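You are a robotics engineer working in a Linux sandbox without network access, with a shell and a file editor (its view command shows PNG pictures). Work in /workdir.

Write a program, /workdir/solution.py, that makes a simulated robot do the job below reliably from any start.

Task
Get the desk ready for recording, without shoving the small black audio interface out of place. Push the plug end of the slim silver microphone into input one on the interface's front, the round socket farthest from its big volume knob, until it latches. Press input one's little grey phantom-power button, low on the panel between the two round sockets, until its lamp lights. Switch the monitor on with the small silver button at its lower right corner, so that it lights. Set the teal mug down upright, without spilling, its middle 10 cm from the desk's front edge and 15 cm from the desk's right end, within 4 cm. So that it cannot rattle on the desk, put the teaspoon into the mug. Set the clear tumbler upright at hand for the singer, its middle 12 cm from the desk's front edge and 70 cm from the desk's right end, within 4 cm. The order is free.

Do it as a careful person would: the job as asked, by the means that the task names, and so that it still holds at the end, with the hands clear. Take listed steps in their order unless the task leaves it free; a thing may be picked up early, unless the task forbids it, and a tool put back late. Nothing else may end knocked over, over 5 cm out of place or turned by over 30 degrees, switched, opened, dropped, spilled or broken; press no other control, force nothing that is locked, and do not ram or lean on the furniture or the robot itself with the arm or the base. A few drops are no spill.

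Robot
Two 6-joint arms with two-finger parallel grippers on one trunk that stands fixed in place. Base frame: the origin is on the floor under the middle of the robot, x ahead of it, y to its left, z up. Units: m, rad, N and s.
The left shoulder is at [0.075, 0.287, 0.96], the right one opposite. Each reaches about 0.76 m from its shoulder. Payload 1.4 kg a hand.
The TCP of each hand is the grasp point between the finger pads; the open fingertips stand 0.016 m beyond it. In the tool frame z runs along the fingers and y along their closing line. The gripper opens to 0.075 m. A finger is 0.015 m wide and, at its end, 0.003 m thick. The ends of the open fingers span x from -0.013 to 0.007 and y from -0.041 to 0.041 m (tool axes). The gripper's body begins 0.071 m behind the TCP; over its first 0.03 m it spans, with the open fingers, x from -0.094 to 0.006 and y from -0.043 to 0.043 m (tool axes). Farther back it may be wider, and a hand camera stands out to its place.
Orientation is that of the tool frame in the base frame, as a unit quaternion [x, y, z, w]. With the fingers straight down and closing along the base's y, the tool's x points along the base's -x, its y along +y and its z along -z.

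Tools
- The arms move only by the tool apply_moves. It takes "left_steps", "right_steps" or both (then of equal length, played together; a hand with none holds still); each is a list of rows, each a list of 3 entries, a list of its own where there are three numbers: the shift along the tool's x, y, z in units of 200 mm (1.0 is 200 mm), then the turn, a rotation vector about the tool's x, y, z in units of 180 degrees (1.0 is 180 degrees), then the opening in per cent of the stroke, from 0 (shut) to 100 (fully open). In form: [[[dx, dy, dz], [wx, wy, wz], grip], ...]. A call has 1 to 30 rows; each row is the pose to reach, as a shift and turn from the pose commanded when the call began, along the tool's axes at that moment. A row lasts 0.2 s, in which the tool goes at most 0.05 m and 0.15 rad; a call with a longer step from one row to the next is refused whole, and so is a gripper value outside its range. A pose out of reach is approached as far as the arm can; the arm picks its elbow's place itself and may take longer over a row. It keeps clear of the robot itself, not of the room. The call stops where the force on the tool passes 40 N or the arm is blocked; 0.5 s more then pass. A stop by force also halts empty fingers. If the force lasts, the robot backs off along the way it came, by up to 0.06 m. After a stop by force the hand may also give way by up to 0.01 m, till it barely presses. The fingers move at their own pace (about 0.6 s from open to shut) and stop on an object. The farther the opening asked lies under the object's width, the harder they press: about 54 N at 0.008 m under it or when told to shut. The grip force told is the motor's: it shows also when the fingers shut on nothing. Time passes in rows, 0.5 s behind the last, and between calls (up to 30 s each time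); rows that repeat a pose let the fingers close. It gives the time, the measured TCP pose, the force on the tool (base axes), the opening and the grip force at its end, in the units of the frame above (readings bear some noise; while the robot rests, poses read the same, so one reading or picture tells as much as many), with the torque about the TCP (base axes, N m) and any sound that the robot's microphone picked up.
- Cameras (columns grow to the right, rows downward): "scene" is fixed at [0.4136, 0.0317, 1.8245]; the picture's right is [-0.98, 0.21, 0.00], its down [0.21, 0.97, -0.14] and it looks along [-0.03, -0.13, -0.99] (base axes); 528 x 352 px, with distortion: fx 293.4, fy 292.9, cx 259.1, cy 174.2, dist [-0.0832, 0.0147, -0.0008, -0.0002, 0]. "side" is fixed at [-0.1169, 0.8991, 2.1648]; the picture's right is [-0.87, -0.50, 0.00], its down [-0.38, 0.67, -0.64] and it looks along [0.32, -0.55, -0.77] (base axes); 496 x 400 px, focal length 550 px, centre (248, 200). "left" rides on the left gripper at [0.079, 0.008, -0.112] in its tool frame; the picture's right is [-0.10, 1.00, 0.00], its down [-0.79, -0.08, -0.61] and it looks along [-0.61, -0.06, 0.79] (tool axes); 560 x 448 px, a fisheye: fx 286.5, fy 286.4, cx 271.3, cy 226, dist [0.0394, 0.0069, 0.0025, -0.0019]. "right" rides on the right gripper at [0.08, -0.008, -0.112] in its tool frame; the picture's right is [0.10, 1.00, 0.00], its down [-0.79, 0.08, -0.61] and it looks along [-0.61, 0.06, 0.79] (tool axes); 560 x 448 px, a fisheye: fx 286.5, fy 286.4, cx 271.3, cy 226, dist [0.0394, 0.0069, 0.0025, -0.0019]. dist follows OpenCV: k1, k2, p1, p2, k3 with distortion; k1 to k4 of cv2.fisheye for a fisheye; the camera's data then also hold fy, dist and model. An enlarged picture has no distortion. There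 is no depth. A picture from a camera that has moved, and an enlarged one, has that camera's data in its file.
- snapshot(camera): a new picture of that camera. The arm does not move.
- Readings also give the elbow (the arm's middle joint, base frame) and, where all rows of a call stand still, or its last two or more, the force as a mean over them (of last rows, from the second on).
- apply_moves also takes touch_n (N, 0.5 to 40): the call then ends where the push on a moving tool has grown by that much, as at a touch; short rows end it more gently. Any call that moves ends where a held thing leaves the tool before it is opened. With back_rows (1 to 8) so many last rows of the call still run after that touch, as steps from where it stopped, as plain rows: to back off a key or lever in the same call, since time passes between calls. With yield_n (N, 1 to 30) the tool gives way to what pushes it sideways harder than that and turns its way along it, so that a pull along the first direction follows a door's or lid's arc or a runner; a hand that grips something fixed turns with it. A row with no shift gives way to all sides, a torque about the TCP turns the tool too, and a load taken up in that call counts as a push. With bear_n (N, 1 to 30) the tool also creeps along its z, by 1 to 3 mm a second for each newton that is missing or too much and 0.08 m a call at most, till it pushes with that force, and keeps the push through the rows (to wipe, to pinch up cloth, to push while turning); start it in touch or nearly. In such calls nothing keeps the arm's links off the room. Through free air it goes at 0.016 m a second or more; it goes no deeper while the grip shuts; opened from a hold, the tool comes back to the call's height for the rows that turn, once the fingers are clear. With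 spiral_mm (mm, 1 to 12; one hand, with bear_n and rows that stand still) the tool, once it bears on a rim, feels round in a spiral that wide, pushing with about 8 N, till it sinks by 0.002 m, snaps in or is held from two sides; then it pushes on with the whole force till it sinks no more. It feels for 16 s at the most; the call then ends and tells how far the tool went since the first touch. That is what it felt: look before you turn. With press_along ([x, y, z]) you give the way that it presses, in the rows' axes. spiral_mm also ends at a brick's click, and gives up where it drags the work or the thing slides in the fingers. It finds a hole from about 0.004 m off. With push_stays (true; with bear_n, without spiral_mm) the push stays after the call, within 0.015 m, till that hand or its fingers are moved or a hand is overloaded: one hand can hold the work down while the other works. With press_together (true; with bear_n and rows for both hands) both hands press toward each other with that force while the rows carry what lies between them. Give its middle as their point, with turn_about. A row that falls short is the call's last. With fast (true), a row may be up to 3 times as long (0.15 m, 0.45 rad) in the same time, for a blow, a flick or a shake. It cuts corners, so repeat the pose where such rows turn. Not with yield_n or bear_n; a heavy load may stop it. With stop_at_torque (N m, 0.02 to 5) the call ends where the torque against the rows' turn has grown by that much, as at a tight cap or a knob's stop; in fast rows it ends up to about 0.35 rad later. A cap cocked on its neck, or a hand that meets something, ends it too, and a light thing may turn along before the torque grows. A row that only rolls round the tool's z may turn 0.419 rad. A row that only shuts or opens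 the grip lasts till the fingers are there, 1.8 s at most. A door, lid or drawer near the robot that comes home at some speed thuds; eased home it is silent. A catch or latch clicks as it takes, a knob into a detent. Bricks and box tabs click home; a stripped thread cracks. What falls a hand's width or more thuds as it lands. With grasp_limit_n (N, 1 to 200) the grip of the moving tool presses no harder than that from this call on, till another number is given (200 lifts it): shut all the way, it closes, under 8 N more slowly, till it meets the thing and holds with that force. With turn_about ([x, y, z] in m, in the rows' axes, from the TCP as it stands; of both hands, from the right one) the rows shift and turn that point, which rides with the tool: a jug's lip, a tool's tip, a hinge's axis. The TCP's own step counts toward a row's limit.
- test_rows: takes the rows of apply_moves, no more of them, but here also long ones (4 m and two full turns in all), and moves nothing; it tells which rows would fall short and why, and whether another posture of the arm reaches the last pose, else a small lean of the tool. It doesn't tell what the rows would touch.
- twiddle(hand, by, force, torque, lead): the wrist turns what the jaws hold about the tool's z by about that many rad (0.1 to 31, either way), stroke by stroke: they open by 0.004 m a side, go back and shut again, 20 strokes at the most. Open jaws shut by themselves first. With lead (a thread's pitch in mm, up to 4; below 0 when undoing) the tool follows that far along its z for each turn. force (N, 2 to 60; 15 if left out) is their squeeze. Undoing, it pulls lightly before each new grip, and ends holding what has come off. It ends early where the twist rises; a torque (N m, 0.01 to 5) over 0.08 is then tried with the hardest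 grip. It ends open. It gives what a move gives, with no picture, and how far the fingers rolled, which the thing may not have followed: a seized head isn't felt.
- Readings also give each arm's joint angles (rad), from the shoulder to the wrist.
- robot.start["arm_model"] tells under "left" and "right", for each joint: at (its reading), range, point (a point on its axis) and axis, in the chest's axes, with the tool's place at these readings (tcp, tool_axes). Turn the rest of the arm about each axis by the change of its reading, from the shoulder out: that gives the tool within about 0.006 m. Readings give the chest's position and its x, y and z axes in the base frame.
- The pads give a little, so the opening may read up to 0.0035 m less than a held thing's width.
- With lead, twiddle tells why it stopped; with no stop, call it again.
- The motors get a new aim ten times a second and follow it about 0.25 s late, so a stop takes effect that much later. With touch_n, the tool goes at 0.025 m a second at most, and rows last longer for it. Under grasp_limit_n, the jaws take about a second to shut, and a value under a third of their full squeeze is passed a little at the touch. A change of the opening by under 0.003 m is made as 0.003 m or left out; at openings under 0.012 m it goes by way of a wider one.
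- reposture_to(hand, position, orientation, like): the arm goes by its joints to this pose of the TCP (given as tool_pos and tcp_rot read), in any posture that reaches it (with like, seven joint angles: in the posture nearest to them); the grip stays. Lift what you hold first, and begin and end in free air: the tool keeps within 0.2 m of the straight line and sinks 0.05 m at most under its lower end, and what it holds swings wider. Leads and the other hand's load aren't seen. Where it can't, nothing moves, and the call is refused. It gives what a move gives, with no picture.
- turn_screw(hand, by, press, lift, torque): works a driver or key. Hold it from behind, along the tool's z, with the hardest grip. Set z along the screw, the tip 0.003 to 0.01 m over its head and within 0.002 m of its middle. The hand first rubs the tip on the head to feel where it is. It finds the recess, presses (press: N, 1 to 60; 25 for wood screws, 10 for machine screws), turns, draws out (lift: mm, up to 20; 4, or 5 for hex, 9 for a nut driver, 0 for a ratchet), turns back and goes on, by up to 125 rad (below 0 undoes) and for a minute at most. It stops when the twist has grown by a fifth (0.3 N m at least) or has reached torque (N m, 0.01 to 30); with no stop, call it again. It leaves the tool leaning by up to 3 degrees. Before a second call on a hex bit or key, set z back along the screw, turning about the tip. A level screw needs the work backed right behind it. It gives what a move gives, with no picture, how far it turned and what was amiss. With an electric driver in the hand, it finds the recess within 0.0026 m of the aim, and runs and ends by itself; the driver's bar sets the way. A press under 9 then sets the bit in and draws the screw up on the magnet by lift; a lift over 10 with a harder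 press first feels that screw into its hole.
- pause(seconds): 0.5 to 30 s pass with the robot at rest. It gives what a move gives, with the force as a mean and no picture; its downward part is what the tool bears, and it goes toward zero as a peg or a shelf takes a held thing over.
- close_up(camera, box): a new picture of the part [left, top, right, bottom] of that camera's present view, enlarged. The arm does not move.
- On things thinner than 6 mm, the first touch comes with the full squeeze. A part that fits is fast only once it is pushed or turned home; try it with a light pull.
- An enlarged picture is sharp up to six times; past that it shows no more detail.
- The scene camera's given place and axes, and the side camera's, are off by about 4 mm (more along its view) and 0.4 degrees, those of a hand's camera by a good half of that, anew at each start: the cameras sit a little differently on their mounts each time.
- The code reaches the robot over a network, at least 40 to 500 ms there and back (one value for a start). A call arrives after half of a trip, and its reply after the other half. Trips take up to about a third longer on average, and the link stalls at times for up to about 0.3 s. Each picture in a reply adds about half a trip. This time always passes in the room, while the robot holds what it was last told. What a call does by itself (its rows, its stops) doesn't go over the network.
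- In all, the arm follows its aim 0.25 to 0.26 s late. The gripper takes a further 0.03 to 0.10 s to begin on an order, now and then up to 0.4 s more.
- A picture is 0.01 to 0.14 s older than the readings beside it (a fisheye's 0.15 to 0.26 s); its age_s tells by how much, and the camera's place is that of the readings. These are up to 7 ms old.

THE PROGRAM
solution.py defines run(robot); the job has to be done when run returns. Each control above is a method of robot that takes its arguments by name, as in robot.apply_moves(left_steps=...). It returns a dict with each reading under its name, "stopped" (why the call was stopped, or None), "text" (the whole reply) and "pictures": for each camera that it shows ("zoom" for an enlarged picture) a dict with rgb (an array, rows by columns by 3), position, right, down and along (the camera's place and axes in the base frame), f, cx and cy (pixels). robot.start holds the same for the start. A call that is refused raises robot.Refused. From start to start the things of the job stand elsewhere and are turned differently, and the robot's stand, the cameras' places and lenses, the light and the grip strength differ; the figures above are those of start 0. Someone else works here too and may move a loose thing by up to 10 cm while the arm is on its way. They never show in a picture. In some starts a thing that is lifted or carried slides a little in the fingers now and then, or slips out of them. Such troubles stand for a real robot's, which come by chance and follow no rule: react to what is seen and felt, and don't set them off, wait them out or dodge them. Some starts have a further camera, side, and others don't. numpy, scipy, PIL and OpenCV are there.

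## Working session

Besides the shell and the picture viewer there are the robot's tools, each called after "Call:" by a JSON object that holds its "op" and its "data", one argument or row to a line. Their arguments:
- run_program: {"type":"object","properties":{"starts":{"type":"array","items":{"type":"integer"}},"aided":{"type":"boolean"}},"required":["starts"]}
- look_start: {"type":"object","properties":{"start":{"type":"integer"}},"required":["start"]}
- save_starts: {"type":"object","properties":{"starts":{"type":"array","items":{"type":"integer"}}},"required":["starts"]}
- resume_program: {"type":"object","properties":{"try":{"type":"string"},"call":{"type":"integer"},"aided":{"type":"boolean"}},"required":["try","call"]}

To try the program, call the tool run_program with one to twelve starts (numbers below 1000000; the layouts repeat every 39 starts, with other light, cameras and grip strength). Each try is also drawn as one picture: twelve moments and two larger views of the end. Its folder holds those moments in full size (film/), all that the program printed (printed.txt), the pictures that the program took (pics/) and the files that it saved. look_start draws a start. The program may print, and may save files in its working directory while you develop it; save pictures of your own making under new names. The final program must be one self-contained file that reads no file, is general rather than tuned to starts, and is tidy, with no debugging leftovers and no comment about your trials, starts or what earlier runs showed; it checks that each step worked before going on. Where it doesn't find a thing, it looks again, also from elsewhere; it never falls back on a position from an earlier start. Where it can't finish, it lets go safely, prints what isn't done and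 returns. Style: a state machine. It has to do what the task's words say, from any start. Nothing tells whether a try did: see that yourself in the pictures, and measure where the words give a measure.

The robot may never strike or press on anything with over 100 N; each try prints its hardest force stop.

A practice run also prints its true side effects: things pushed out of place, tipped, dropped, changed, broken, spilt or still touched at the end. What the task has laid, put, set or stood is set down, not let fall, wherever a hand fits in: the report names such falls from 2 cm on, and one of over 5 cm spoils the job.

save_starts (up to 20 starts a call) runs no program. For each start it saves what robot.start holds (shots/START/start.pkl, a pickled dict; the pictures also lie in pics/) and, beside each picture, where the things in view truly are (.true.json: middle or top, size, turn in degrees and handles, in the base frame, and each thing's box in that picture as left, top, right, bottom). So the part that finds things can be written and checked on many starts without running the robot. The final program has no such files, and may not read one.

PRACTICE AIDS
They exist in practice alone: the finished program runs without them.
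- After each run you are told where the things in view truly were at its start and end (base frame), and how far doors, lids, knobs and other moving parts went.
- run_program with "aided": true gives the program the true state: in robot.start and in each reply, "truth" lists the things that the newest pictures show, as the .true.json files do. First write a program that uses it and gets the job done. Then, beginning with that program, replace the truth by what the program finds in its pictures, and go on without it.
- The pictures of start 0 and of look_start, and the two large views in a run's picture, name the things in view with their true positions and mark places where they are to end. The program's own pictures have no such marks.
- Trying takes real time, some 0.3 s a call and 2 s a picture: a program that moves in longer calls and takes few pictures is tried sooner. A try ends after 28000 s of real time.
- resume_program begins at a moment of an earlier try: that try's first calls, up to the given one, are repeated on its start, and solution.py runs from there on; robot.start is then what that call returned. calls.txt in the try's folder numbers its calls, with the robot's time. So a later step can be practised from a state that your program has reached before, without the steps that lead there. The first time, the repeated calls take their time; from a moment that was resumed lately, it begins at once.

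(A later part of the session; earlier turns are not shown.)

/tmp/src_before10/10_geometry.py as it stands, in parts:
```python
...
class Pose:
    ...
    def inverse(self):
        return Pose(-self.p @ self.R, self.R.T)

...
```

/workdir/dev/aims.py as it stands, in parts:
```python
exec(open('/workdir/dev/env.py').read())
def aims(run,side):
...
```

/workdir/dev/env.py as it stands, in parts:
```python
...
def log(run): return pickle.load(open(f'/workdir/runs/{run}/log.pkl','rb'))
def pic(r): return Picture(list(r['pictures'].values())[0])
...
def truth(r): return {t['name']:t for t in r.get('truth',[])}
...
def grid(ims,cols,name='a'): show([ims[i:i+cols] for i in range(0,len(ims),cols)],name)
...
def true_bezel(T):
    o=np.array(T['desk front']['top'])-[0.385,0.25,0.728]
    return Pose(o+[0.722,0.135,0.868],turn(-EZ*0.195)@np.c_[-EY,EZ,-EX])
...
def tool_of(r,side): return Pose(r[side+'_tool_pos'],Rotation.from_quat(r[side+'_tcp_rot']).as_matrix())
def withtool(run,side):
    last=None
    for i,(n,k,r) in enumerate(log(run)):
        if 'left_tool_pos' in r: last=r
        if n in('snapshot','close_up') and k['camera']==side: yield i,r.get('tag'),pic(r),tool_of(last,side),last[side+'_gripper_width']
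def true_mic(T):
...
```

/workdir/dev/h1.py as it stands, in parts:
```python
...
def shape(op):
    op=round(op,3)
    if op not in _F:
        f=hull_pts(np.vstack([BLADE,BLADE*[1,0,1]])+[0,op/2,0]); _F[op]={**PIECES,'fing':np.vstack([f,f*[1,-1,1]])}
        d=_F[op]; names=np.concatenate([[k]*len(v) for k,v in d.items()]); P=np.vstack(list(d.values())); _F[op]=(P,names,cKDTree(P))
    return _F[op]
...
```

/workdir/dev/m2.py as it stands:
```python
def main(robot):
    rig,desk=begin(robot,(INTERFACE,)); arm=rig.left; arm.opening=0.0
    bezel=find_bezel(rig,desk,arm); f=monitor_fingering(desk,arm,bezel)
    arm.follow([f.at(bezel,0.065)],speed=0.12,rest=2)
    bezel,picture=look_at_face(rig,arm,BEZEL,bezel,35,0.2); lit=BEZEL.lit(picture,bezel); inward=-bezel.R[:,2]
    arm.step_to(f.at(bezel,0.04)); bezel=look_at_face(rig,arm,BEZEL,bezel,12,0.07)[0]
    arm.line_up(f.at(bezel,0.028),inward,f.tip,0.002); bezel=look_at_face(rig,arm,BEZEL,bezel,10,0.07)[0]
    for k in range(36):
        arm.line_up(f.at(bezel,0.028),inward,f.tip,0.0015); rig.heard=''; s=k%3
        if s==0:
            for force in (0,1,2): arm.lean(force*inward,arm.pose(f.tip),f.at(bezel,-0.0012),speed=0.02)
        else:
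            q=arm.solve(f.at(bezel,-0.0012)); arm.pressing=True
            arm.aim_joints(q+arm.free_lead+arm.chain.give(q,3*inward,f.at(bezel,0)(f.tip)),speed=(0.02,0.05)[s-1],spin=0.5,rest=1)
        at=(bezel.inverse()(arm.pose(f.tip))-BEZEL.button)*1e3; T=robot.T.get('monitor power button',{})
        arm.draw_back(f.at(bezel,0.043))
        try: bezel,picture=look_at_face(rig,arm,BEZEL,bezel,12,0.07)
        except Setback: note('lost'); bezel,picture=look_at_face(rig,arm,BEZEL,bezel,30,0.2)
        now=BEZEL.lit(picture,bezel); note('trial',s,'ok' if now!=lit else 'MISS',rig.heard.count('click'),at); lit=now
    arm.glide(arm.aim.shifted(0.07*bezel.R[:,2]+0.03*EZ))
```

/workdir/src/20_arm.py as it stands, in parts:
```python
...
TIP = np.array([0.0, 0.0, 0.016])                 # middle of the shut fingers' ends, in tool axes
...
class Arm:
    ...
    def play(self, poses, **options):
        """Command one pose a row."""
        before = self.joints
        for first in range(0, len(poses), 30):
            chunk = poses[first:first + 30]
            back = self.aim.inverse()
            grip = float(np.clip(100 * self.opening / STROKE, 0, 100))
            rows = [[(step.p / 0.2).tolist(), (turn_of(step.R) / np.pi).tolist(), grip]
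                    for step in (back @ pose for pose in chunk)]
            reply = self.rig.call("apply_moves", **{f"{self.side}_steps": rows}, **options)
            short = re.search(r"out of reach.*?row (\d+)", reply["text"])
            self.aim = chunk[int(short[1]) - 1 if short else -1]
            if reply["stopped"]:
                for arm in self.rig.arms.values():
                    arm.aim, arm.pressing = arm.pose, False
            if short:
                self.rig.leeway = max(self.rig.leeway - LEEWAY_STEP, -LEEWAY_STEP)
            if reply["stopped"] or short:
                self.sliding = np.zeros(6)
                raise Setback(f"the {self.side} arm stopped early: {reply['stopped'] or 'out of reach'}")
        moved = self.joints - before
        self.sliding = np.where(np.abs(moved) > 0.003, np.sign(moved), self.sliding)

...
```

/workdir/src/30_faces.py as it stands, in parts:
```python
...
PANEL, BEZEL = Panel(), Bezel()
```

```bash
cd /workdir && cat > /tmp/t30.py <<'E'
exec(open('/workdir/dev/env.py').read())
import re
for run in ['052_start55','052_start62','052_start69','052_start72']:
    L=log(run); notes=open(f'runs/{run}/notes.txt').read().split('\n')
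    T={}
    for n,k,r in L: T.update(truth(r))
    B=true_bezel(T).inverse()
    prev=0
    for l in notes:
        m=re.match(r'#(\d+) t\d+ trial (\d) (\w+) (\d)',l)
        if not m: continue
        i=int(m[1])
        if m[2]=='0':
            seq=[]
            for j in range(prev+1,i):
                n,k,r=L[j]
                if n=='apply_moves' and ('lean' in r['by'] or 'draw_back' in r['by']):
                    p=(B(tool_of(r,'left')(TIP))-BEZEL.button)*1e3
                    seq.append(f"{'L' if 'lean' in r['by'] else 'B'}{np.round(p,1)}{'*'+r.get('heard','') if r.get('heard') else ''}".replace('  ',' '))
            print(run[-2:],i,m[3],' '.join(seq))
        prev=i
E
python3 /tmp/t30.py
```

```text
55 39 ok L[-0.  8.6 0.6]*click L[-0.3 8.6 0.1] L[-0.3 8.6 0. ] B[-1.  6.5 44.1]
55 62 ok L[ 3.1 11. -0. ] L[ 2.9 11.1 -0.2] L[ 2.9 11.3 -0.3] B[ 2.5 6.9 45.2]
55 89 ok L[ 3.5 11.3 0.5] L[ 3.2 11.4 0.3] L[ 2.8 12.2 -0.5] B[ 3.  6.9 44.4]
55 112 ok L[ 2.7 11.3 -0.1] L[ 2.5 11.5 -0.9]*click L[ 2.3 11.5 -1.3] B[ 3.2 9. 43.8]
55 135 ok L[ 3.4 12.1 -0.1] L[ 3.2 12.3 -0.3] L[ 3.1 12.4 -0.5] B[ 1.6 6.8 43.8]
55 162 MISS L[ 3.3 12.  0.7] L[ 2.8 13.4 -0.3] L[ 2.7 13.5 -0.6] B[ 2.6 6.8 44.4]
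55 191 ok L[ 3.2 11.9 0.2] L[ 3. 12. -0.5] L[ 2.7 12.3 -1.3] B[ 1.8 7. 44.3]*click
55 224 ok L[ 3.7 11.5 -0.6] L[ 3.5 11.7 -1. ] L[ 2.9 11.7 -1.5]*click B[ 2.5 6.1 43.1]
55 251 ok L[ 3.7 12.1 -1.1] L[ 3.7 12.3 -1.3] L[ 3.6 12.2 -1.9]*click B[ 3.1 7.3 43.3]
55 276 ok L[ 2.9 12.6 -0.7] L[ 2.7 13.1 -1.2] L[ 2.7 12.9 -1.8]*click B[ 2.7 7.3 43.7]
55 299 ok L[ 3. 11.7 -1.9]*click L[ 2.9 11.6 -2.3] L[ 2.8 11.8 -2.5] B[ 2.4 6.7 42.8]
55 326 ok L[ 3.3 11.6 -1.6] L[ 3.2 11.7 -2. ]*click L[ 3. 12. -2.2] B[ 3.5 7.5 44.4]
62 41 ok L[2.4 8. 0.7]*click L[2.3 8. 0.4] L[2.2 8.2 0.3] B[ 2.1 4. 44.3]
62 64 ok L[ 5.1 12.2 -0.6]*click L[ 5.1 12.3 -0.7] L[ 5.1 12.4 -0.9] B[ 4.5 5.6 43.4]
62 87 ok L[ 4.8 11.2 -1. ]*click L[ 4.7 11.2 -1.1] L[ 4.6 11.3 -1.3] B[ 4.5 6.5 43.4]
62 110 ok L[ 4.5 11.4 -1.7]*click L[ 4.4 11.5 -1.9] L[ 4.5 11.7 -2. ] B[ 4.8 6.6 41.5]
62 135 MISS L[ 4.6 12.3 -2.4]*click, click L[ 4.5 12.4 -2.6] L[ 4.5 12.4 -2.9] B[ 4.5 7. 40.5]
62 158 ok L[ 6.2 10.5 -2.9]*click L[ 6. 10.6 -3.1] L[ 5.9 10.8 -3.2] B[ 6.  7.1 41.4]
62 181 ok L[ 6.2 10. -2.8]*click L[ 5.8 10.1 -3. ] L[ 5.6 10.2 -3.1] B[ 5.  6. 40.9]
62 204 ok L[ 5.9 10.8 -3.3]*click L[ 5.8 10.9 -3.5] L[ 5.8 11.1 -3.6] B[ 5.2 6.3 41.2]
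62 233 ok L[ 5.8 10.9 -3.6]*click L[ 5.6 10.9 -3.8] L[ 5.5 11. -3.9] B[ 5.8 7.3 39.6]
62 260 ok L[ 4.9 10. -3.9]*click L[ 4.9 10.2 -4.1] L[ 4.9 10.4 -4.3] B[ 5.3 7.7 40. ]
62 285 ok L[ 5.2 9.3 -4. ]*click L[ 5.1 9.3 -4.2] L[ 5.1 9.3 -4.5] B[ 4.8 7.3 37.9]
62 310 ok L[ 5.2 8.2 -4.3]*click L[ 5.3 8.4 -4.5] L[ 5.3 8.5 -4.6] B[ 5.3 6.8 38.4]
69 37 ok L[ 2.1 4.9 -1.4]*click L[ 2.2 5.6 -1.9] L[ 2.2 5.5 -2.1] B[ 1.8 -0.3 44.5]
69 62 ok L[ 1.5 5.8 -2.4]*click L[ 1.6 6. -2.4] L[ 1.4 6.1 -2.6] B[ 0.8 1.6 42. ]
69 87 ok L[-0.7 6.7 -1.6]*click L[-0.8 6.7 -1.9] L[-0.6 6.8 -2.1] B[-0.8 2.5 43.6]
69 112 ok L[ 0.5 5.8 -1.7]*click L[ 0.4 6.3 -2.2] L[ 0.3 6.3 -2.5] B[-0.  0.8 43. ]
69 139 MISS L[ 0.9 5.8 -1.1] L[ 0.7 5.8 -2.3]*click L[ 0.4 5.9 -2.5] B[ 0.1 0.2 43.7]*click
69 168 MISS L[-0.4 4.6 -2.1]*click L[ 0.  4.8 -2.3] L[-0.1 4.9 -2.5] B[ 0.3 1. 44.1]
69 191 ok L[-0.1 7.1 -1.7] L[-0.3 7.2 -2.2]*click L[ 0.  7.4 -2.3] B[-0.5 1.2 43.4]
69 218 ok L[ 1.3 6.1 -2.8]*click L[ 1.4 6.1 -3.1] L[ 1.5 6.2 -3.1] B[ 1.8 0.9 41.3]
69 241 ok L[-0.4 5.4 -2.1]*click L[-0.3 5.5 -2.3] L[-0.3 5.9 -3. ] B[-0.2 0.4 43. ]
69 268 ok L[ 2.7 5.5 -3.2]*click L[ 2.7 5.7 -3.4] L[ 2.6 5.9 -3.5] B[ 2.5 0.5 41.3]
69 291 ok L[-0.7 5.9 -2. ] L[-0.5 6. -3.1]*click L[-0.5 6.2 -3.2] B[-0.8 -0.1 43. ]
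69 316 ok L[-0.7 6. -3.2]*click L[-0.8 6.1 -3.7] L[-0.4 6.3 -3.6] B[-0.  1.3 41.6]
72 35 ok L[-0.1 -8.3 -7. ]*click L[ 0.9 -8.2 -7. ] L[ 0.3 -8.1 -7.5] B[ 2.6 -12.  39.5]
72 64 ok L[ 0.3 -6.8 -6.6] L[-0. -6.4 -7.1]*click L[-0.1 -6.2 -7.3] B[ 1.2 -12.1 37.9]
72 89 ok L[ 2.2 -5. -7.4] L[ 1.9 -5.2 -7.8]*click L[ 1.9 -5.1 -7.8] B[ 2. -11.5 37.4]
```

```bash
cd /workdir && python3 - <<'E'
exec(open('/workdir/dev/env.py').read())
L=log('052_start62'); T={}
for n,k,r in L: T.update(truth(r))
for k,v in T.items(): print(k,{a:b for a,b in v.items() if a not in('name','box')})
E
```

```text
audio interface {'centre': [0.605, -0.057, 0.761], 'size': [0.213, 0.043, 0.129], 'yaw': -84.0, 'tilt': 81, 'foot_top_z': [0.728, 0.795]}
mug {'centre': [0.53, -0.272, 0.775], 'size': [0.116, 0.078, 0.095], 'yaw': -103.0, 'tilt': 0, 'foot_top_z': [0.728, 0.823], 'handles': [[0.517, -0.324, 0.783]]}
desk front {'top': [0.435, 0.25, 0.728], 'size': [1.22, 0.22], 'yaw': -90.0}
teaspoon {'centre': [0.405, -0.236, 0.735], 'size': [0.14, 0.029, 0.014], 'yaw': -45.0, 'tilt': 0, 'foot_top_z': [0.728, 0.742], 'handles': [[0.391, -0.223, 0.735]]}
tumbler {'centre': [0.515, 0.181, 0.774], 'size': [0.08, 0.078, 0.092], 'yaw': 10.0, 'tilt': 0, 'foot_top_z': [0.728, 0.82]}
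condenser microphone {'centre': [0.382, 0.2, 0.738], 'size': [0.02, 0.021, 0.16], 'yaw': -90.0, 'tilt': 90, 'foot_top_z': [0.726, 0.75]}
headphone volume knob {'centre': [0.547, -0.158, 0.783], 'handles': [[0.546, -0.158, 0.783]], 'moves': 'turns', 'axis': [0.98, 0.1, -0.16], 'pivot': [0.553, -0.157, 0.782], 'now': 0.0, 'shut_open': [0.0, 270.0]}
main volume knob {'centre': [0.542, -0.129, 0.776], 'handles': [[0.541, -0.13, 0.776]], 'moves': 'turns', 'axis': [0.98, 0.1, -0.16], 'pivot': [0.549, -0.129, 0.775], 'now': 45.0, 'shut_open': [0.0, 270.0]}
monitor mix knob {'centre': [0.537, -0.059, 0.78], 'handles': [[0.536, -0.059, 0.78]], 'moves': 'turns', 'axis': [0.98, 0.1, -0.16], 'pivot': [0.543, -0.058, 0.779], 'now': 135.0, 'shut_open': [0.0, 270.0]}
headphone plug {'centre': [0.552, -0.158, 0.755], 'size': [0.01, 0.03, 0.046], 'yaw': -84.0, 'tilt': 78, 'foot_top_z': [0.736, 0.774]}
input two gain knob {'centre': [0.534, -0.04, 0.781], 'handles': [[0.533, -0.04, 0.781]], 'moves': 'turns', 'axis': [0.98, 0.1, -0.16], 'pivot': [0.541, -0.039, 0.78], 'now': 0.0, 'shut_open': [0.0, 270.0]}
input one gain knob {'centre': [0.53, 0.003, 0.78], 'handles': [[0.529, 0.003, 0.78]], 'moves': 'turns', 'axis': [0.98, 0.1, -0.16], 'pivot': [0.536, 0.004, 0.779], 'now': 0.0, 'shut_open': [0.0, 270.0]}
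memory card {'centre': [0.596, 0.182, 0.729], 'size': [0.024, 0.002, 0.032], 'yaw': -78.0, 'tilt': 90, 'foot_top_z': [0.728, 0.73]}
enter key {'centre': [0.634, 0.24, 0.736], 'handles': [[0.634, 0.24, 0.738]], 'moves': 'slides', 'axis': [0.08, 0.0, -1.0], 'now': -0.0, 'shut_open': [0.0, 0.002]}
monitor power button {'centre': [0.776, 0.134, 0.868], 'handles': [[0.775, 0.134, 0.868]], 'moves': 'slides', 'axis': [1.0, 0.01, 0.0], 'now': -0.0, 'shut_open': [0.0, 0.002]}
input one release tab {'centre': [0.53, 0.024, 0.787], 'handles': [[0.529, 0.024, 0.786]], 'moves': 'turns', 'axis': [0.1, -0.99, 0.02], 'pivot': [0.53, 0.024, 0.79], 'now': -0.0, 'shut_open': [0.0, 30.0]}
keypad equals key {'centre': [0.653, 0.241, 0.738], 'handles': [[0.653, 0.241, 0.739]], 'moves': 'slides', 'axis': [0.08, 0.0, -1.0], 'now': -0.0, 'shut_open': [0.0, 0.002]}
keypad three key {'centre': [0.653, 0.258, 0.738], 'handles': [[0.653, 0.258, 0.739]], 'moves': 'slides', 'axis': [0.08, 0.0, -1.0], 'now': -0.0, 'shut_open': [0.0, 0.002]}
keypad zero key {'centre': [0.633, 0.284, 0.736], 'handles': [[0.634, 0.284, 0.738]], 'moves': 'slides', 'axis': [0.08, 0.0, -1.0], 'now': -0.0, 'shut_open': [0.0, 0.002]}
keypad plus key {'centre': [0.672, 0.241, 0.739], 'handles': [[0.672, 0.241, 0.741]], 'moves': 'slides', 'axis': [0.08, 0.0, -1.0], 'now': -0.0, 'shut_open': [0.0, 0.002]}
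keypad six key {'centre': [0.671, 0.259, 0.739], 'handles': [[0.671, 0.259, 0.741]], 'moves': 'slides', 'axis': [0.08, 0.0, -1.0], 'now': -0.0, 'shut_open': [0.0, 0.002]}
usb stick {'centre': [0.679, 0.178, 0.732], 'size': [0.018, 0.008, 0.055], 'yaw': -105.0, 'tilt': 90, 'foot_top_z': [0.728, 0.736]}
clear key {'centre': [0.709, 0.242, 0.742], 'handles': [[0.709, 0.242, 0.744]], 'moves': 'slides', 'axis': [0.08, 0.0, -1.0], 'now': -0.0, 'shut_open': [0.0, 0.002]}
sleep key {'centre': [0.727, 0.242, 0.744], 'handles': [[0.727, 0.242, 0.745]], 'moves': 'slides', 'axis': [0.08, 0.0, -1.0], 'now': -0.0, 'shut_open': [0.0, 0.002]}
keypad minus key {'centre': [0.69, 0.242, 0.741], 'handles': [[0.69, 0.242, 0.742]], 'moves': 'slides', 'axis': [0.08, 0.0, -1.0], 'now': -0.0, 'shut_open': [0.0, 0.002]}
keypad star key {'centre': [0.708, 0.26, 0.742], 'handles': [[0.708, 0.26, 0.744]], 'moves': 'slides', 'axis': [0.08, 0.0, -1.0], 'now': -0.0, 'shut_open': [0.0, 0.002]}
louder key {'centre': [0.727, 0.26, 0.744], 'handles': [[0.727, 0.26, 0.745]], 'moves': 'slides', 'axis': [0.08, 0.0, -1.0], 'now': -0.0, 'shut_open': [0.0, 0.002]}
keypad nine key {'centre': [0.69, 0.259, 0.741], 'handles': [[0.69, 0.259, 0.742]], 'moves': 'slides', 'axis': [0.08, 0.0, -1.0], 'now': -0.0, 'shut_open': [0.0, 0.002]}
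quieter key {'centre': [0.727, 0.278, 0.744], 'handles': [[0.727, 0.278, 0.745]], 'moves': 'slides', 'axis': [0.08, 0.0, -1.0], 'now': -0.0, 'shut_open': [0.0, 0.002]}
keypad slash key {'centre': [0.708, 0.277, 0.742], 'handles': [[0.708, 0.277, 0.744]], 'moves': 'slides', 'axis': [0.08, 0.0, -1.0], 'now': -0.0, 'shut_open': [0.0, 0.002]}
```

```bash
cd /workdir && cat /tmp/t17.py; python3 /tmp/t17.py 050 switch_phantom_on | cut -c1-260; python3 /tmp/t17.py 046 switch_phantom_on | cut -c1-260
```

```text
import re,glob,os,sys
for d in sorted(glob.glob('/workdir/runs/0*')):
    if not os.path.exists(d+'/notes.txt') or os.path.basename(d)[:3] not in sys.argv[1].split(','): continue
    N=open(d+'/notes.txt').read()
    for blk in re.split(r'#\d+ t\d+ == ',N):
        if not blk.startswith(sys.argv[2]) or ' press ' not in blk: continue
        o=[]; c=0
        for l in blk.splitlines():
            if '!' in l and 'click' in l:
                c=l.count('click')
                if 'push' not in l: o.append('OUT'+'c'*c); c=0
            m=re.search(r' press (\S+) \[(.*?)\]',l)
            if m: v=[float(x) for x in m[2].split()]; o.append(f"{m[1]}:{v[2]:.1f}"+'c'*c); c=0; xy=v[:2]
            m=re.search(r' lamp (\d+) (\d+)',l)
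            if m: o.append('ON' if int(m[1])/int(m[2])>0.5 else 'off')
        print(os.path.basename(d)[1:].replace('_start',' '),' '.join(o),f'({xy[0]:.1f},{xy[1]:.1f})')
50 128 0:0.5 0.8:-0.2 1.6:-1.1c 2.6:-1.9 3.6:-2.4 (-1.5,-0.1)
50 135 0:-0.6c 1:-1.3 2:-1.6 (0.0,1.5)
50 139 0:0.2 0.8:-1.5 1.6:-2.2 2.4:-2.4 (-3.4,-2.1)
50 139 0:-0.2 0.8:-0.3 1.6:-0.9 2.4:-1.9c 3.4:-2.3 4.4:-2.5 (-1.4,-0.9)
50 175 0:-0.3c 1:-1.5 2:-1.8 (-0.6,0.4)
50 72 0:-0.4c 1:-1.2c 2:-1.6 (0.4,0.9)
50 74 0:1.2 0.8:0.7c 1.8:0.2 2.8:-0.0 (-1.8,-2.3)
50 75 0:-0.8c 1:-1.8 2:-2.4 (1.6,2.2)
50 76 0:-0.2 0.8:-1.4cc 1.8:-1.7 2.8:-1.9 (0.2,-0.8)
50 77 0:-0.4 0.8:-1.3c 1.8:-1.7 2.8:-2.4 (-0.5,2.0)
50 78 0:0.0cc 1:-1.1 2:-1.5 (-0.3,-0.5)
50 87 0:0.7c 1:-0.1 2:-0.6 (1.0,2.1)
46 65 0:-0.7c 1:-1.3 2:-1.9 (0.2,2.2)
46 66 0:0.2 0.8:-0.8cc 1.8:-1.3 2.8:-1.8 (-1.1,-0.3)
46 67 0:-0.1 0.8:-1.1cc 1.8:-1.5 2.8:-1.8 (0.2,0.8)
46 68 0:0.4c 1:-0.7 2:-1.0 (0.0,0.7)
46 69 0:0.8 0.8:0.4 1.6:-0.8c 2.6:-1.8 3.6:-2.2 (-1.4,0.2)
46 70 0:0.5 0.8:-0.7c 1.8:-1.0 2.8:-1.4 (-3.1,-2.3)
46 71 0:-0.5c 1:-1.0 2:-1.5 (0.5,1.1)
46 89 0:-1.2c 1:-1.7 2:-2.1 (0.8,2.9)
46 92 0:-0.6c 1:-1.1c 2:-1.7 (-1.4,-0.7)
```

```bash
cd /workdir && cat src/80_job.py src/90_run.py
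```

```text
# ---------------------------------------------------------------- the job

MOST_TRIES = 8                                    # at any one part of the job
MOST_SETBACKS = 30


class Job:
    """The state machine. Each state is a method that gives the next state; a Setback leads to recover."""

    def __init__(self, robot):
        self.rig, self.desk = Rig(robot), Desk()
        self.tries = Counter()
        self.missing = []
        self.phantom_on = self.monitor_on = False

    def run(self):
        state, setbacks = self.prepare, 0
        while state is not None:
            note("==", state.__name__)
            try:
                state = state()
            except Setback as setback:
                if isinstance(setback, NoWay) and self.rig.leeway < MOST_LEEWAY:
                    self.rig.leeway += LEEWAY_STEP
                    continue
                print(f"{state.__name__}: {setback}")
                note("SETBACK", setback)
                setbacks += 1
                state = self.recover if setbacks < MOST_SETBACKS else self.finish

    def parts(self):
        """The parts of the job that are not done: the state that does each, and what is wanting."""
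        desk = self.desk
        return [(state, wanting) for state, done, wanting in (
            (self.put_spoon_in_mug, desk.spoon_in_mug(), "the teaspoon is not in the mug"),
            (self.set_mug, desk.at_goal(MUG), "the mug is not in its place"),
            (self.switch_phantom_on, self.phantom_on, "phantom power is not switched on"),
            (self.plug_in, desk.plugged(), "the microphone is not plugged in"),
            (self.set_tumbler, desk.at_goal(TUMBLER), "the tumbler is not in its place"),
            (self.switch_monitor_on, self.monitor_on, "the monitor is not switched on")) if not done]

    def clear_away(self):
        """Take both hands off the desk. Where one is in the other's way, it gets a second turn."""
        for arm in (self.rig.left, self.rig.right):
            with suppress(Setback):
                if arm.pressing:
                    arm.relax()
                    arm.glide(arm.aim.shifted(0.04 * EZ), speed=0.06)
                arm.park()
        for arm in self.rig.arms.values():
            arm.park()

    def make_room(self, possible, why):
        found = plan_making_room(self.rig, self.desk, possible)
        if found is None:
            raise NoWay(why)
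        self.clear_away()
        move_vessel(self.rig, self.desk, *found)

    def microphone_ready(self):
        return slot_is_up(self.desk) and ready_to_plug(self.desk, self.rig.left, self.desk.place(MIC))

    # The states that look and decide.

    def prepare(self):
        for arm in self.rig.arms.values():
            arm.settle_at(arm.pose)
        for arm in self.rig.arms.values():
            arm.park()
            calibrate(self.rig, arm)
        return self.look

    def look(self):
        """With the hands out of the way, find the interface and everything that is still loose."""
        desk = self.desk
        self.clear_away()
        realign(self.rig, desk)
        things = [INTERFACE, MUG, TUMBLER] + [SPOON] * (not desk.spoon_in_mug()) + [MIC] * (not desk.plugged())
        self.missing = survey(desk, things, fixed_views(self.rig))
        if desk.spoon_in_mug() and (MUG in self.missing or flat_distance(desk.place(SPOON).p, desk.place(MUG).p) > 0.04):
            self.missing.append(SPOON)
        return self.search if self.missing else self.choose

    def look_past_hand(self):
        """Find the microphone anew while the right hand stays on the interface's lid."""
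        self.rig.left.park()
        realign(self.rig, self.desk)
        return self.look if survey(self.desk, [MIC, TUMBLER], fixed_views(self.rig)) else self.choose

    def search(self):
        """Look with the hands' cameras for what the fixed ones do not show."""
        rig, desk = self.rig, self.desk
        if SPOON in self.missing and MUG in desk.places and look_into_mug(rig, desk):
            self.missing.remove(SPOON)
        if self.missing and self.tries[self.search] < MOST_TRIES:
            self.tries[self.search] += 1
            self.clear_away()
            self.missing = survey(desk, self.missing, hand_views(rig))
        self.clear_away()
        if desk.corner is None:
            raise Setback("the desk's edges are not in sight")
        return self.choose

    def choose(self):
        for state, _ in self.parts():
            if self.tries[state] < MOST_TRIES:
                if self.rig.right.pressing and state not in (self.switch_phantom_on, self.plug_in):
                    return self.look
                self.tries[state] += 1
                return state
        return self.finish

    def recover(self):
        for arm in self.rig.arms.values():
            if arm.holds:
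                let_go(arm)
        self.tries[self.recover] += self.rig.right.pressing
        steadied = self.rig.right.pressing and not self.desk.plugged() and self.tries[self.recover] % 4
        return self.look_past_hand if steadied else self.look

    # The states that do the parts of the job.

    def put_spoon_in_mug(self):
        rig, desk = self.rig, self.desk
        plan = plan_dipping(rig, desk)
        if plan:
            dip_spoon(rig, desk, plan)
            return self.check_spoon
        plan = not dipping_grip(desk, rig.right, desk.place(SPOON)) and plan_turning(rig, desk)
        if plan:
            turn_spoon(rig, desk, plan)
        else:
            self.make_room(lambda then: plan_dipping(rig, then) or plan_turning(rig, then),
                           "the hands cannot get at the teaspoon")
        return self.look

    def check_spoon(self):
        if not look_into_mug(self.rig, self.desk):
            raise Setback("the teaspoon is not seen in the mug")
        return self.look

    def set_vessel(self, vessel):
        rig, desk = self.rig, self.desk
        plan = plan_move(rig, desk, vessel, desk.goal(vessel))
        if plan:
            move_vessel(rig, desk, vessel, plan)
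        else:
            self.make_room(lambda then: plan_move(rig, then, vessel, desk.goal(vessel)),
                           f"there is no way to take {vessel.name} to its place")

    def set_mug(self):
        self.set_vessel(MUG)
        return self.check_spoon if self.desk.spoon_in_mug() else self.look

    def set_tumbler(self):
        self.set_vessel(TUMBLER)
        return self.look

    def fetch_microphone(self):
        """Bring the microphone to where the left hand can take it straight to the socket."""
        rig, desk = self.rig, self.desk
        plan = plan_shifting(rig, desk)
        if plan is None:
            self.make_room(lambda then: plan_shifting(rig, then) or (
                slot_is_up(desk) and ready_to_plug(then, rig.left, then.place(MIC))),
                           "the hands cannot get at the microphone")
            return self.look
        if plan[0] is rig.right:
            self.clear_away()
        shift_microphone(rig, desk, plan)
        return self.look_past_hand if rig.right.pressing else self.look

    def switch_phantom_on(self):
        """The button is pressed first, while the microphone is not yet in the hand's way."""
        rig, desk = self.rig, self.desk
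        if self.tries[self.switch_phantom_on] < 4 and not desk.plugged() and not self.microphone_ready():
            return self.fetch_microphone
        plan = plan_phantom(desk, rig.left)
        if plan is None:
            self.make_room(lambda then: plan_phantom(then, rig.left), "the hand cannot get at the phantom-power button")
            return self.look
        if not rig.right.pressing:
            steady_interface(rig, desk)
        rig.heard = ""
        try:
            press_phantom(rig, desk, plan)
        finally:
            self.phantom_on = "click" in rig.heard
        return self.choose

    def plug_in(self):
        if not self.microphone_ready():
            return self.fetch_microphone
        if not self.rig.right.pressing:
            steady_interface(self.rig, self.desk)
        plug_microphone(self.rig, self.desk)
        return self.look

    def switch_monitor_on(self):
        self.monitor_on = switch_monitor_on(self.rig, self.desk)
        return self.look

    def finish(self):
        for arm in self.rig.arms.values():
            with suppress(Setback):
                if arm.holds:
                    let_go(arm)
        with suppress(Setback):
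            self.clear_away()
        wanting = [text for _, text in self.parts()]
        print("Not done: " + "; ".join(wanting) + "." if wanting else "The desk is ready for recording.")
        return None


def run(robot):
    Job(robot).run()
```

```bash
cd /workdir && cat > /tmp/t31.py <<'E'
exec(open('/workdir/dev/env.py').read())
import os
ims=[]
for d in sorted(glob.glob('runs/046_*')+glob.glob('runs/050_*')):
    run=os.path.basename(d); L=log(run)
    idx=[i for i,(n,k,r) in enumerate(L) if n=='close_up' and 'by' in r and 'press_phantom' in r['by'][:4] and 'look_at_face' not in r['by']]
    if not idx: continue
    p=pic(L[idx[-1]][2]); im=cv2.resize(p.rgb,(300,int(300*p.rgb.shape[0]/p.rgb.shape[1])),interpolation=cv2.INTER_AREA)
    im=np.ascontiguousarray(np.rot90(im,1)); cv2.putText(im,run[1:3]+' '+run[9:],(2,14),0,0.5,(255,255,0)); ims.append(im)
grid(ims[:12],4); print(len(ims))
E
python3 /tmp/t31.py
```

```text
20
```

View /workdir/view/a.png

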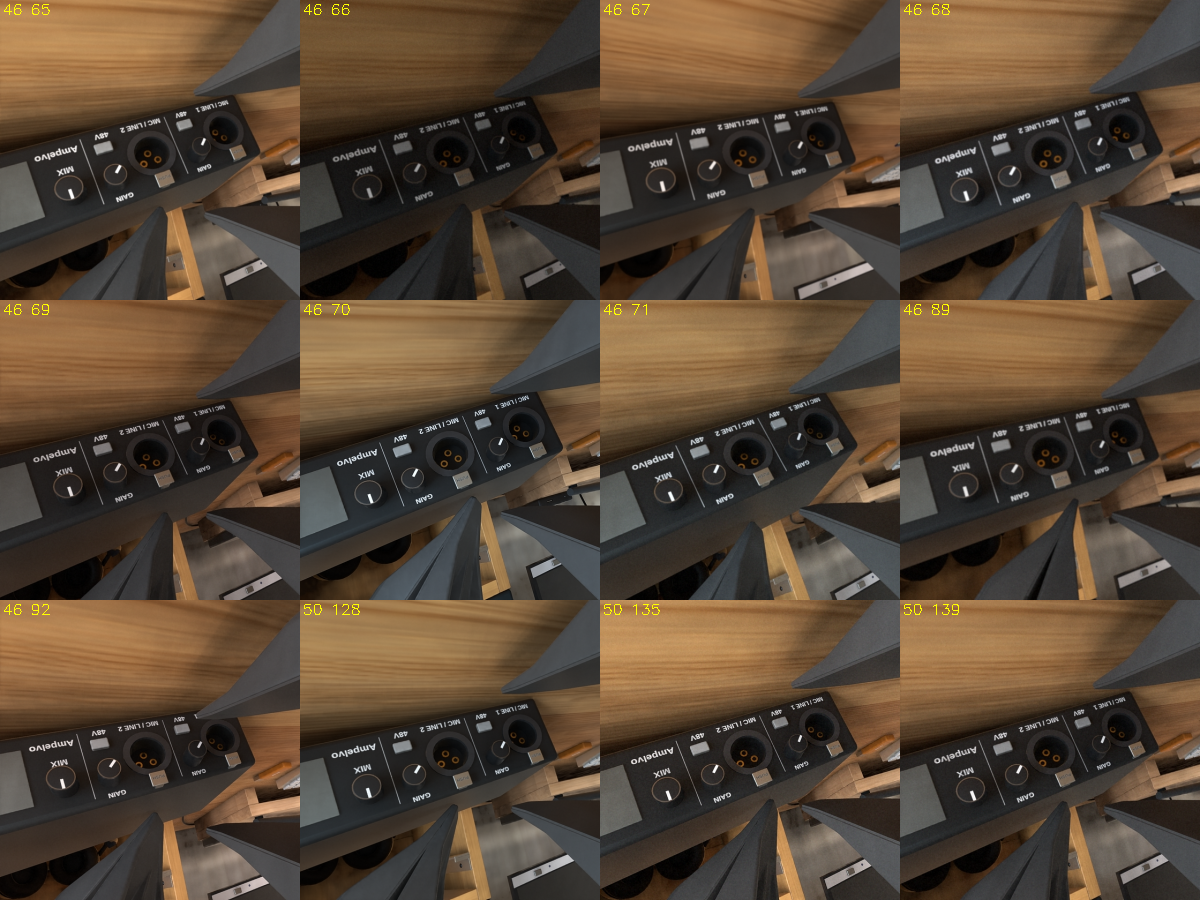

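```bash
cd /workdir && cat src/65_plugging.py
```

```text
# ---------------------------------------------------------------- the microphone and the interface

MIC_OPENING, CLOSE_OPENING = 0.045, 0.032
PLUG_GRIP = Pose([0.022, 0, 0.009], tool_turn(0, 35 * DEGREE))     # the tool's pose in the lying microphone's axes
BEST_ROLL, ROLL_PLAY = 0.2, 0.33                                   # of its slot; else the fingers hide the panel
RIM, ENTERED, SEATED = -0.0025, -0.0045, -0.0122                   # gaps of the plug's end on its way home
AIMS = np.array([(-0.5, 0), (0, 0.2), (-1, 0), (-0.5, 0.6), (-0.5, -0.6), (-1.6, 0)]) / 1000        # up, left
LID_FORCE = 9.0
MOST_SINK = 0.068                                                  # of the command under the hand on the lid


def bear_on_lid(arm, panel, force=LID_FORCE):
    """Press down, and a little to the left, away from the lead that props up the interface's other end.

    Where the robot stops the arm, it presses anew and more lightly.
    """
    way, joints = -EZ - 0.13 * panel.R[:, 0], arm.joints
    sink = (arm.chain.forward(joints).p - arm.chain.forward(joints + arm.chain.give(joints, way, arm.pose(TIP))).p)[2]
    for share in (1.0, 0.78, 0.6):
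        with suppress(Setback):
            note("bear", share * min(force, MOST_SINK / sink), bearing(arm.pose.R[:, 2]) / DEGREE)
            arm.lean(share * min(force, MOST_SINK / sink) * way, arm.pose(TIP))
            return
    raise Setback("the hand cannot bear on the interface's lid")


def steady_interface(rig, desk):
    """Press on the lid with the right hand, so that the interface cannot slide.

    The hand comes from as far to the side as the arm reaches, which leaves the other hand most room.
    """
    arm, panel = rig.right, desk.panel()
    spot = panel([0.036, 0.0215, -0.056])
    turns = (tool_turn(*np.radians([yaw, 70 - 0.3 * yaw, 38])) for yaw in range(80, 35, -5))
    poses = (Pose(spot - R @ TIP, R) for R in turns)
    pose = next((pose for pose in poses if arm.reaches(pose.shifted([0.008, 0.008, 0.045]), pose)), None)
    if pose is None:
        raise NoWay("the interface is out of reach")
    arm.opening = 0.0
    arm.travel(pose.shifted(0.045 * EZ))
    arm.glide(pose.shifted(0.03 * EZ), speed=0.03, rest=2)
    arm.touch_down(0.056, 0.004)
    note("touch", (arm.pose(TIP) - spot) * 1e3)
    for force in (3, LID_FORCE):
        bear_on_lid(arm, panel, force)
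    note("hold", (arm.pose(TIP) - spot) * 1e3, tr("box"))
    if arm.pose(TIP)[2] < spot[2] - 0.025:
        raise Setback("the fingers are not on the interface's lid")


def can_grip_microphone(desk, arm, mic, tool):
    hand = mic @ tool
    return (desk.hand_room(hand, MIC_OPENING, (MIC,)) > 0.008
            and arm.reaches(*(hand.shifted(rise * EZ) for rise in (0, 0.03, 0.065))))


def ready_to_plug(desk, arm, mic):
    """Whether the arm can take the microphone from this pose straight to the socket."""
    before = plug_pose(desk.panel(), 0.03)
    way = [mic.shifted(0.015 * EZ).toward(Pose(before.p, turn(EZ * bearing(before.R[:, 0]))), share)
           for share in np.linspace(0, 1, 10)]
    return (abs(wrap(bearing(mic.R[:, 0]) - bearing(before.R[:, 0]))) < 0.8
            and can_grip_microphone(desk, arm, mic, PLUG_GRIP) and arm.reaches(*(pose @ PLUG_GRIP for pose in way))
            and all(desk.room(MIC, pose) > 0.006 and desk.hand_room(pose @ PLUG_GRIP, 0.02, (MIC,)) > 0.006 for pose in way))


def plan_shifting(rig, desk):
    """An arm, a grip and a way that lay the microphone where it is ready to be plugged in; or None."""
    mic = desk.place(MIC)
    spots = [desk.corner @ Pose([x, y, MIC.level], np.eye(3))
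             for x in np.arange(0.085, 0.15, 0.01) for y in np.arange(0.56, 0.72, 0.02)]
    spots = [spot for spot in sorted(spots, key=lambda spot: flat_distance(spot.p, mic.p))
             if desk.room(MIC, spot) > 0.015 and ready_to_plug(desk, rig.left, spot.shifted(-0.01 * EX))]
    for arm, pitch, along, yaw in product((rig.left, rig.right), (10, 0, 20, 32), (0.02, 0.035, 0.0), (0.0, np.pi)):
        tool = Pose([along, 0, 0.0105], tool_turn(yaw, pitch * DEGREE))
        if can_grip_microphone(desk, arm, mic.shifted(-0.006 * EX), tool):
            for spot in spots:
                way = can_grip_microphone(desk, arm, spot, tool) and low_way(desk, arm, MIC, tool.inverse(), mic, spot)
                if way:
                    return arm, tool, spot, way
    return None


def leant(tool, lean):
    """A grip swung about the microphone's axis, and shallower, so that the lower finger clears the desk."""
    return rolled(lean) @ tool.shifted(0.008 * abs(lean) * EZ)


def reach_for_microphone(rig, desk, arm, tool):
    """Bring the open hand just over it. Gives its pose as seen from there; its roll is noted."""
    arm.opening = MIC_OPENING
    arm.travel((desk.places[MIC] @ tool).shifted(0.065 * EZ))
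    seen = look_from_hand(rig, desk, arm, MIC)
    desk.mic_roll = roll_of(seen)
    note("mic", (seen.p - desk.places[MIC].p) * 1e3, np.degrees(turn_of(seen.R)))
    return seen


def pick_microphone(rig, arm, seen, tool):
    """Grip it and lift it a little. Gives the hand's pose at the grip, and the microphone's in the tool's axes."""
    arm.step_to((Pose(seen.p, turn(EZ * bearing(seen.R[:, 0]))) @ tool).shifted(0.025 * EZ))
    seen = look_at(rig, arm.side, MIC, seen, 0.012)
    goal = Pose(seen.p, turn(EZ * bearing(seen.R[:, 0]))) @ tool
    arm.opening = CLOSE_OPENING
    for rise in (0.012, 0.0):
        arm.step_to(goal.shifted(rise * EZ))
    note("grip", goal.inverse()(arm.pose.p) * 1e3, np.degrees(turn_of(seen.R)))
    hand = arm.pose
    arm.grip(0.0, grasp_limit_n=200)
    arm.glide(arm.aim.shifted(0.022 * EZ), speed=0.05, rest=1)
    return hand, hand.inverse() @ seen


def shift_microphone(rig, desk, plan):
    """Lay it on the planned spot; the hand leans one way to take it and the other to lay it, to roll its slot up."""
    arm, tool, spot, way = plan
    seen = reach_for_microphone(rig, desk, arm, tool)
    lean = float(np.clip(wrap(desk.mic_roll - BEST_ROLL) / 2, -0.28, 0.28))
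    hand, grip = pick_microphone(rig, arm, seen, leant(tool, lean))
    try:
        look_in_hand(rig, arm, MIC, grip)
        end = spot.shifted(desk.offset) @ leant(tool, -lean)
        arm.follow([*(pose.shifted(desk.offset) for pose in way), end.shifted(0.02 * EZ)], speed=0.08, rest=1)
        hand, desk.places[MIC], desk.mic_roll = end, spot, desk.mic_roll - 2 * lean
    finally:
        if arm.holds:
            lay_down(arm, hand, CLOSE_OPENING)


def slot_is_up(desk):
    return abs(desk.mic_roll - BEST_ROLL) < ROLL_PLAY


def plug_pose(panel, gap, aside=(0.0, 0.0)):
    """The microphone's pose with its plug's end so far before socket one, and its slot toward the latch."""
    return panel @ Pose([-aside[1], aside[0], gap], np.c_[EY, -EX, EZ]) @ MIC.END.inverse()


class Plugging:
    """Guides the held microphone into socket one; both are seen in the same pictures."""

    def __init__(self, rig, arm, panel, grip):
        self.rig, self.arm, self.panel, self.grip = rig, arm, panel, grip

    @property
    def plug(self):
        return self.arm.pose @ self.grip @ MIC.END

    @property
    def out(self):
        return self.panel.R[:, 2]

    def hand(self, gap, aside=(0.0, 0.0)):
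        return plug_pose(self.panel, gap, aside) @ self.grip.inverse()

    @property
    def gap(self):
        """Between the plug's end and the panel."""
        return self.panel.inverse()(self.plug.p)[2]

    def measure(self, reach=15, spread=0.07, play=0.03):
        """Look anew at the panel and the microphone. Gives the gap."""
        points = np.vstack([self.panel([[0.095, 0, 0], [-0.02, 0.02, 0]]), self.plug([0, 0, 0.11])])
        picture = self.rig.close_up(self.arm.side, points, reach / 1200)
        self.panel = PANEL.find(picture, self.panel, reach, spread, play)
        pose, share = MIC.held(picture, self.arm.pose @ self.grip)
        if share < MIC.least_held_share:
            raise Setback("the microphone has slipped in the hand")
        self.grip = self.arm.pose.inverse() @ pose
        note("plug", self.panel.inverse()(self.plug.p) * 1e3, np.degrees(turn_of(plug_pose(self.panel, 0).R.T @ pose.R)).round(0), share, tr("box"))
        return self.gap

    def approach(self):
        self.arm.follow([self.hand(0.032, (0.006, 0.022))], speed=0.08, rest=2)
        self.measure(30, 0.15, 0.15)
        self.arm.step_to(self.hand(0.02))
        self.measure()
        self.arm.line_up(self.hand(0.004), -self.out, self.grip(MIC.END.p), 0.002)
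        self.measure()

    def enter(self):
        """Run up to places around the socket's middle until the plug sinks in under a light push."""
        drift = np.zeros(3)
        for aside in np.tile(AIMS, (3, 1)):
            goal = self.hand(RIM - 0.0005, aside)
            self.arm.run_up(goal.shifted(-drift))
            miss = self.arm.miss(goal, self.grip(MIC.END.p), self.out)
            drift += 0.4 * miss
            note("  aim", aside * 1e3, self.panel.inverse()(self.plug.p) * 1e3)
            if np.linalg.norm(miss) < 0.0015:
                self.arm.lean(-3 * self.out, self.plug.p)
                if self.measure(20, 0.1, 0.08) < ENTERED:
                    return
                self.arm.draw_back(self.hand(0.004))
        raise Setback("the plug does not find the socket")

    def push(self, force):
        """Push along the socket's axis, turning the microphone into line about its plug's end."""
        if not self.rig.right.pressing:
            bear_on_lid(self.rig.right, self.panel)
        lined_up = Pose(self.plug.p, (plug_pose(self.panel, 0) @ MIC.END).R) @ (self.grip @ MIC.END).inverse()
        self.arm.lean(-force * self.out, self.plug.p, lined_up)

    def latch(self):
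        """Push harder and harder till it snaps home, unless the interface gives way.

        A jolt that stops the arms only ends that push.
        """
        start = self.panel.p
        for force in (4, 5, 6, 7, 8, 9, 10, 12):
            with suppress(Setback):
                self.push(force)
            note("push", force)
            if "snap" in self.rig.heard or not SEATED < self.measure(20, 0.1, 0.08) < ENTERED:
                break
            note("slid", (start - self.panel.p) @ self.out * 1e3)
            if (start - self.panel.p) @ self.out > 0.014:
                break
        self.arm.relax()
        if "snap" not in self.rig.heard:
            self.push(-3)
            home = self.measure() < SEATED
            self.arm.relax()
            if not home:
                raise Setback("the plug has not latched")

    def back_out(self):
        if self.arm.pressing:
            self.arm.relax()
        if self.gap < 0.01:
            self.arm.draw_back(self.arm.pose.shifted((0.025 - self.gap) * self.out), speed=0.03)


def plug_microphone(rig, desk):
    arm = rig.left
    seen = reach_for_microphone(rig, desk, arm, PLUG_GRIP)
    if not slot_is_up(desk):
        raise Setback("the microphone has rolled")
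    hand, grip = pick_microphone(rig, arm, seen, PLUG_GRIP)
    plugging, rig.heard = Plugging(rig, arm, desk.panel(), grip), ""
    try:
        plugging.grip = look_in_hand(rig, arm, MIC, grip)
        plugging.approach()
        plugging.enter()
        plugging.latch()
    except Setback:
        if "snap" not in rig.heard:
            if arm.holds:
                plugging.back_out()
                arm.follow([hand.shifted(0.02 * EZ)], speed=0.08, rest=1)
                lay_down(arm, hand, CLOSE_OPENING)
            raise
    desk.places[MIC] = plug_pose(desk.panel(), SEATED)
    arm.grip(CLOSE_OPENING)
    arm.glide(arm.aim.shifted(0.035 * EZ + 0.005 * plugging.out), speed=0.05, rest=1)
    note("pic", rig.close_up(arm.side, plugging.panel([0.03, 0, 0.02]), 0.07), tr("mic"), tr("box"))
```

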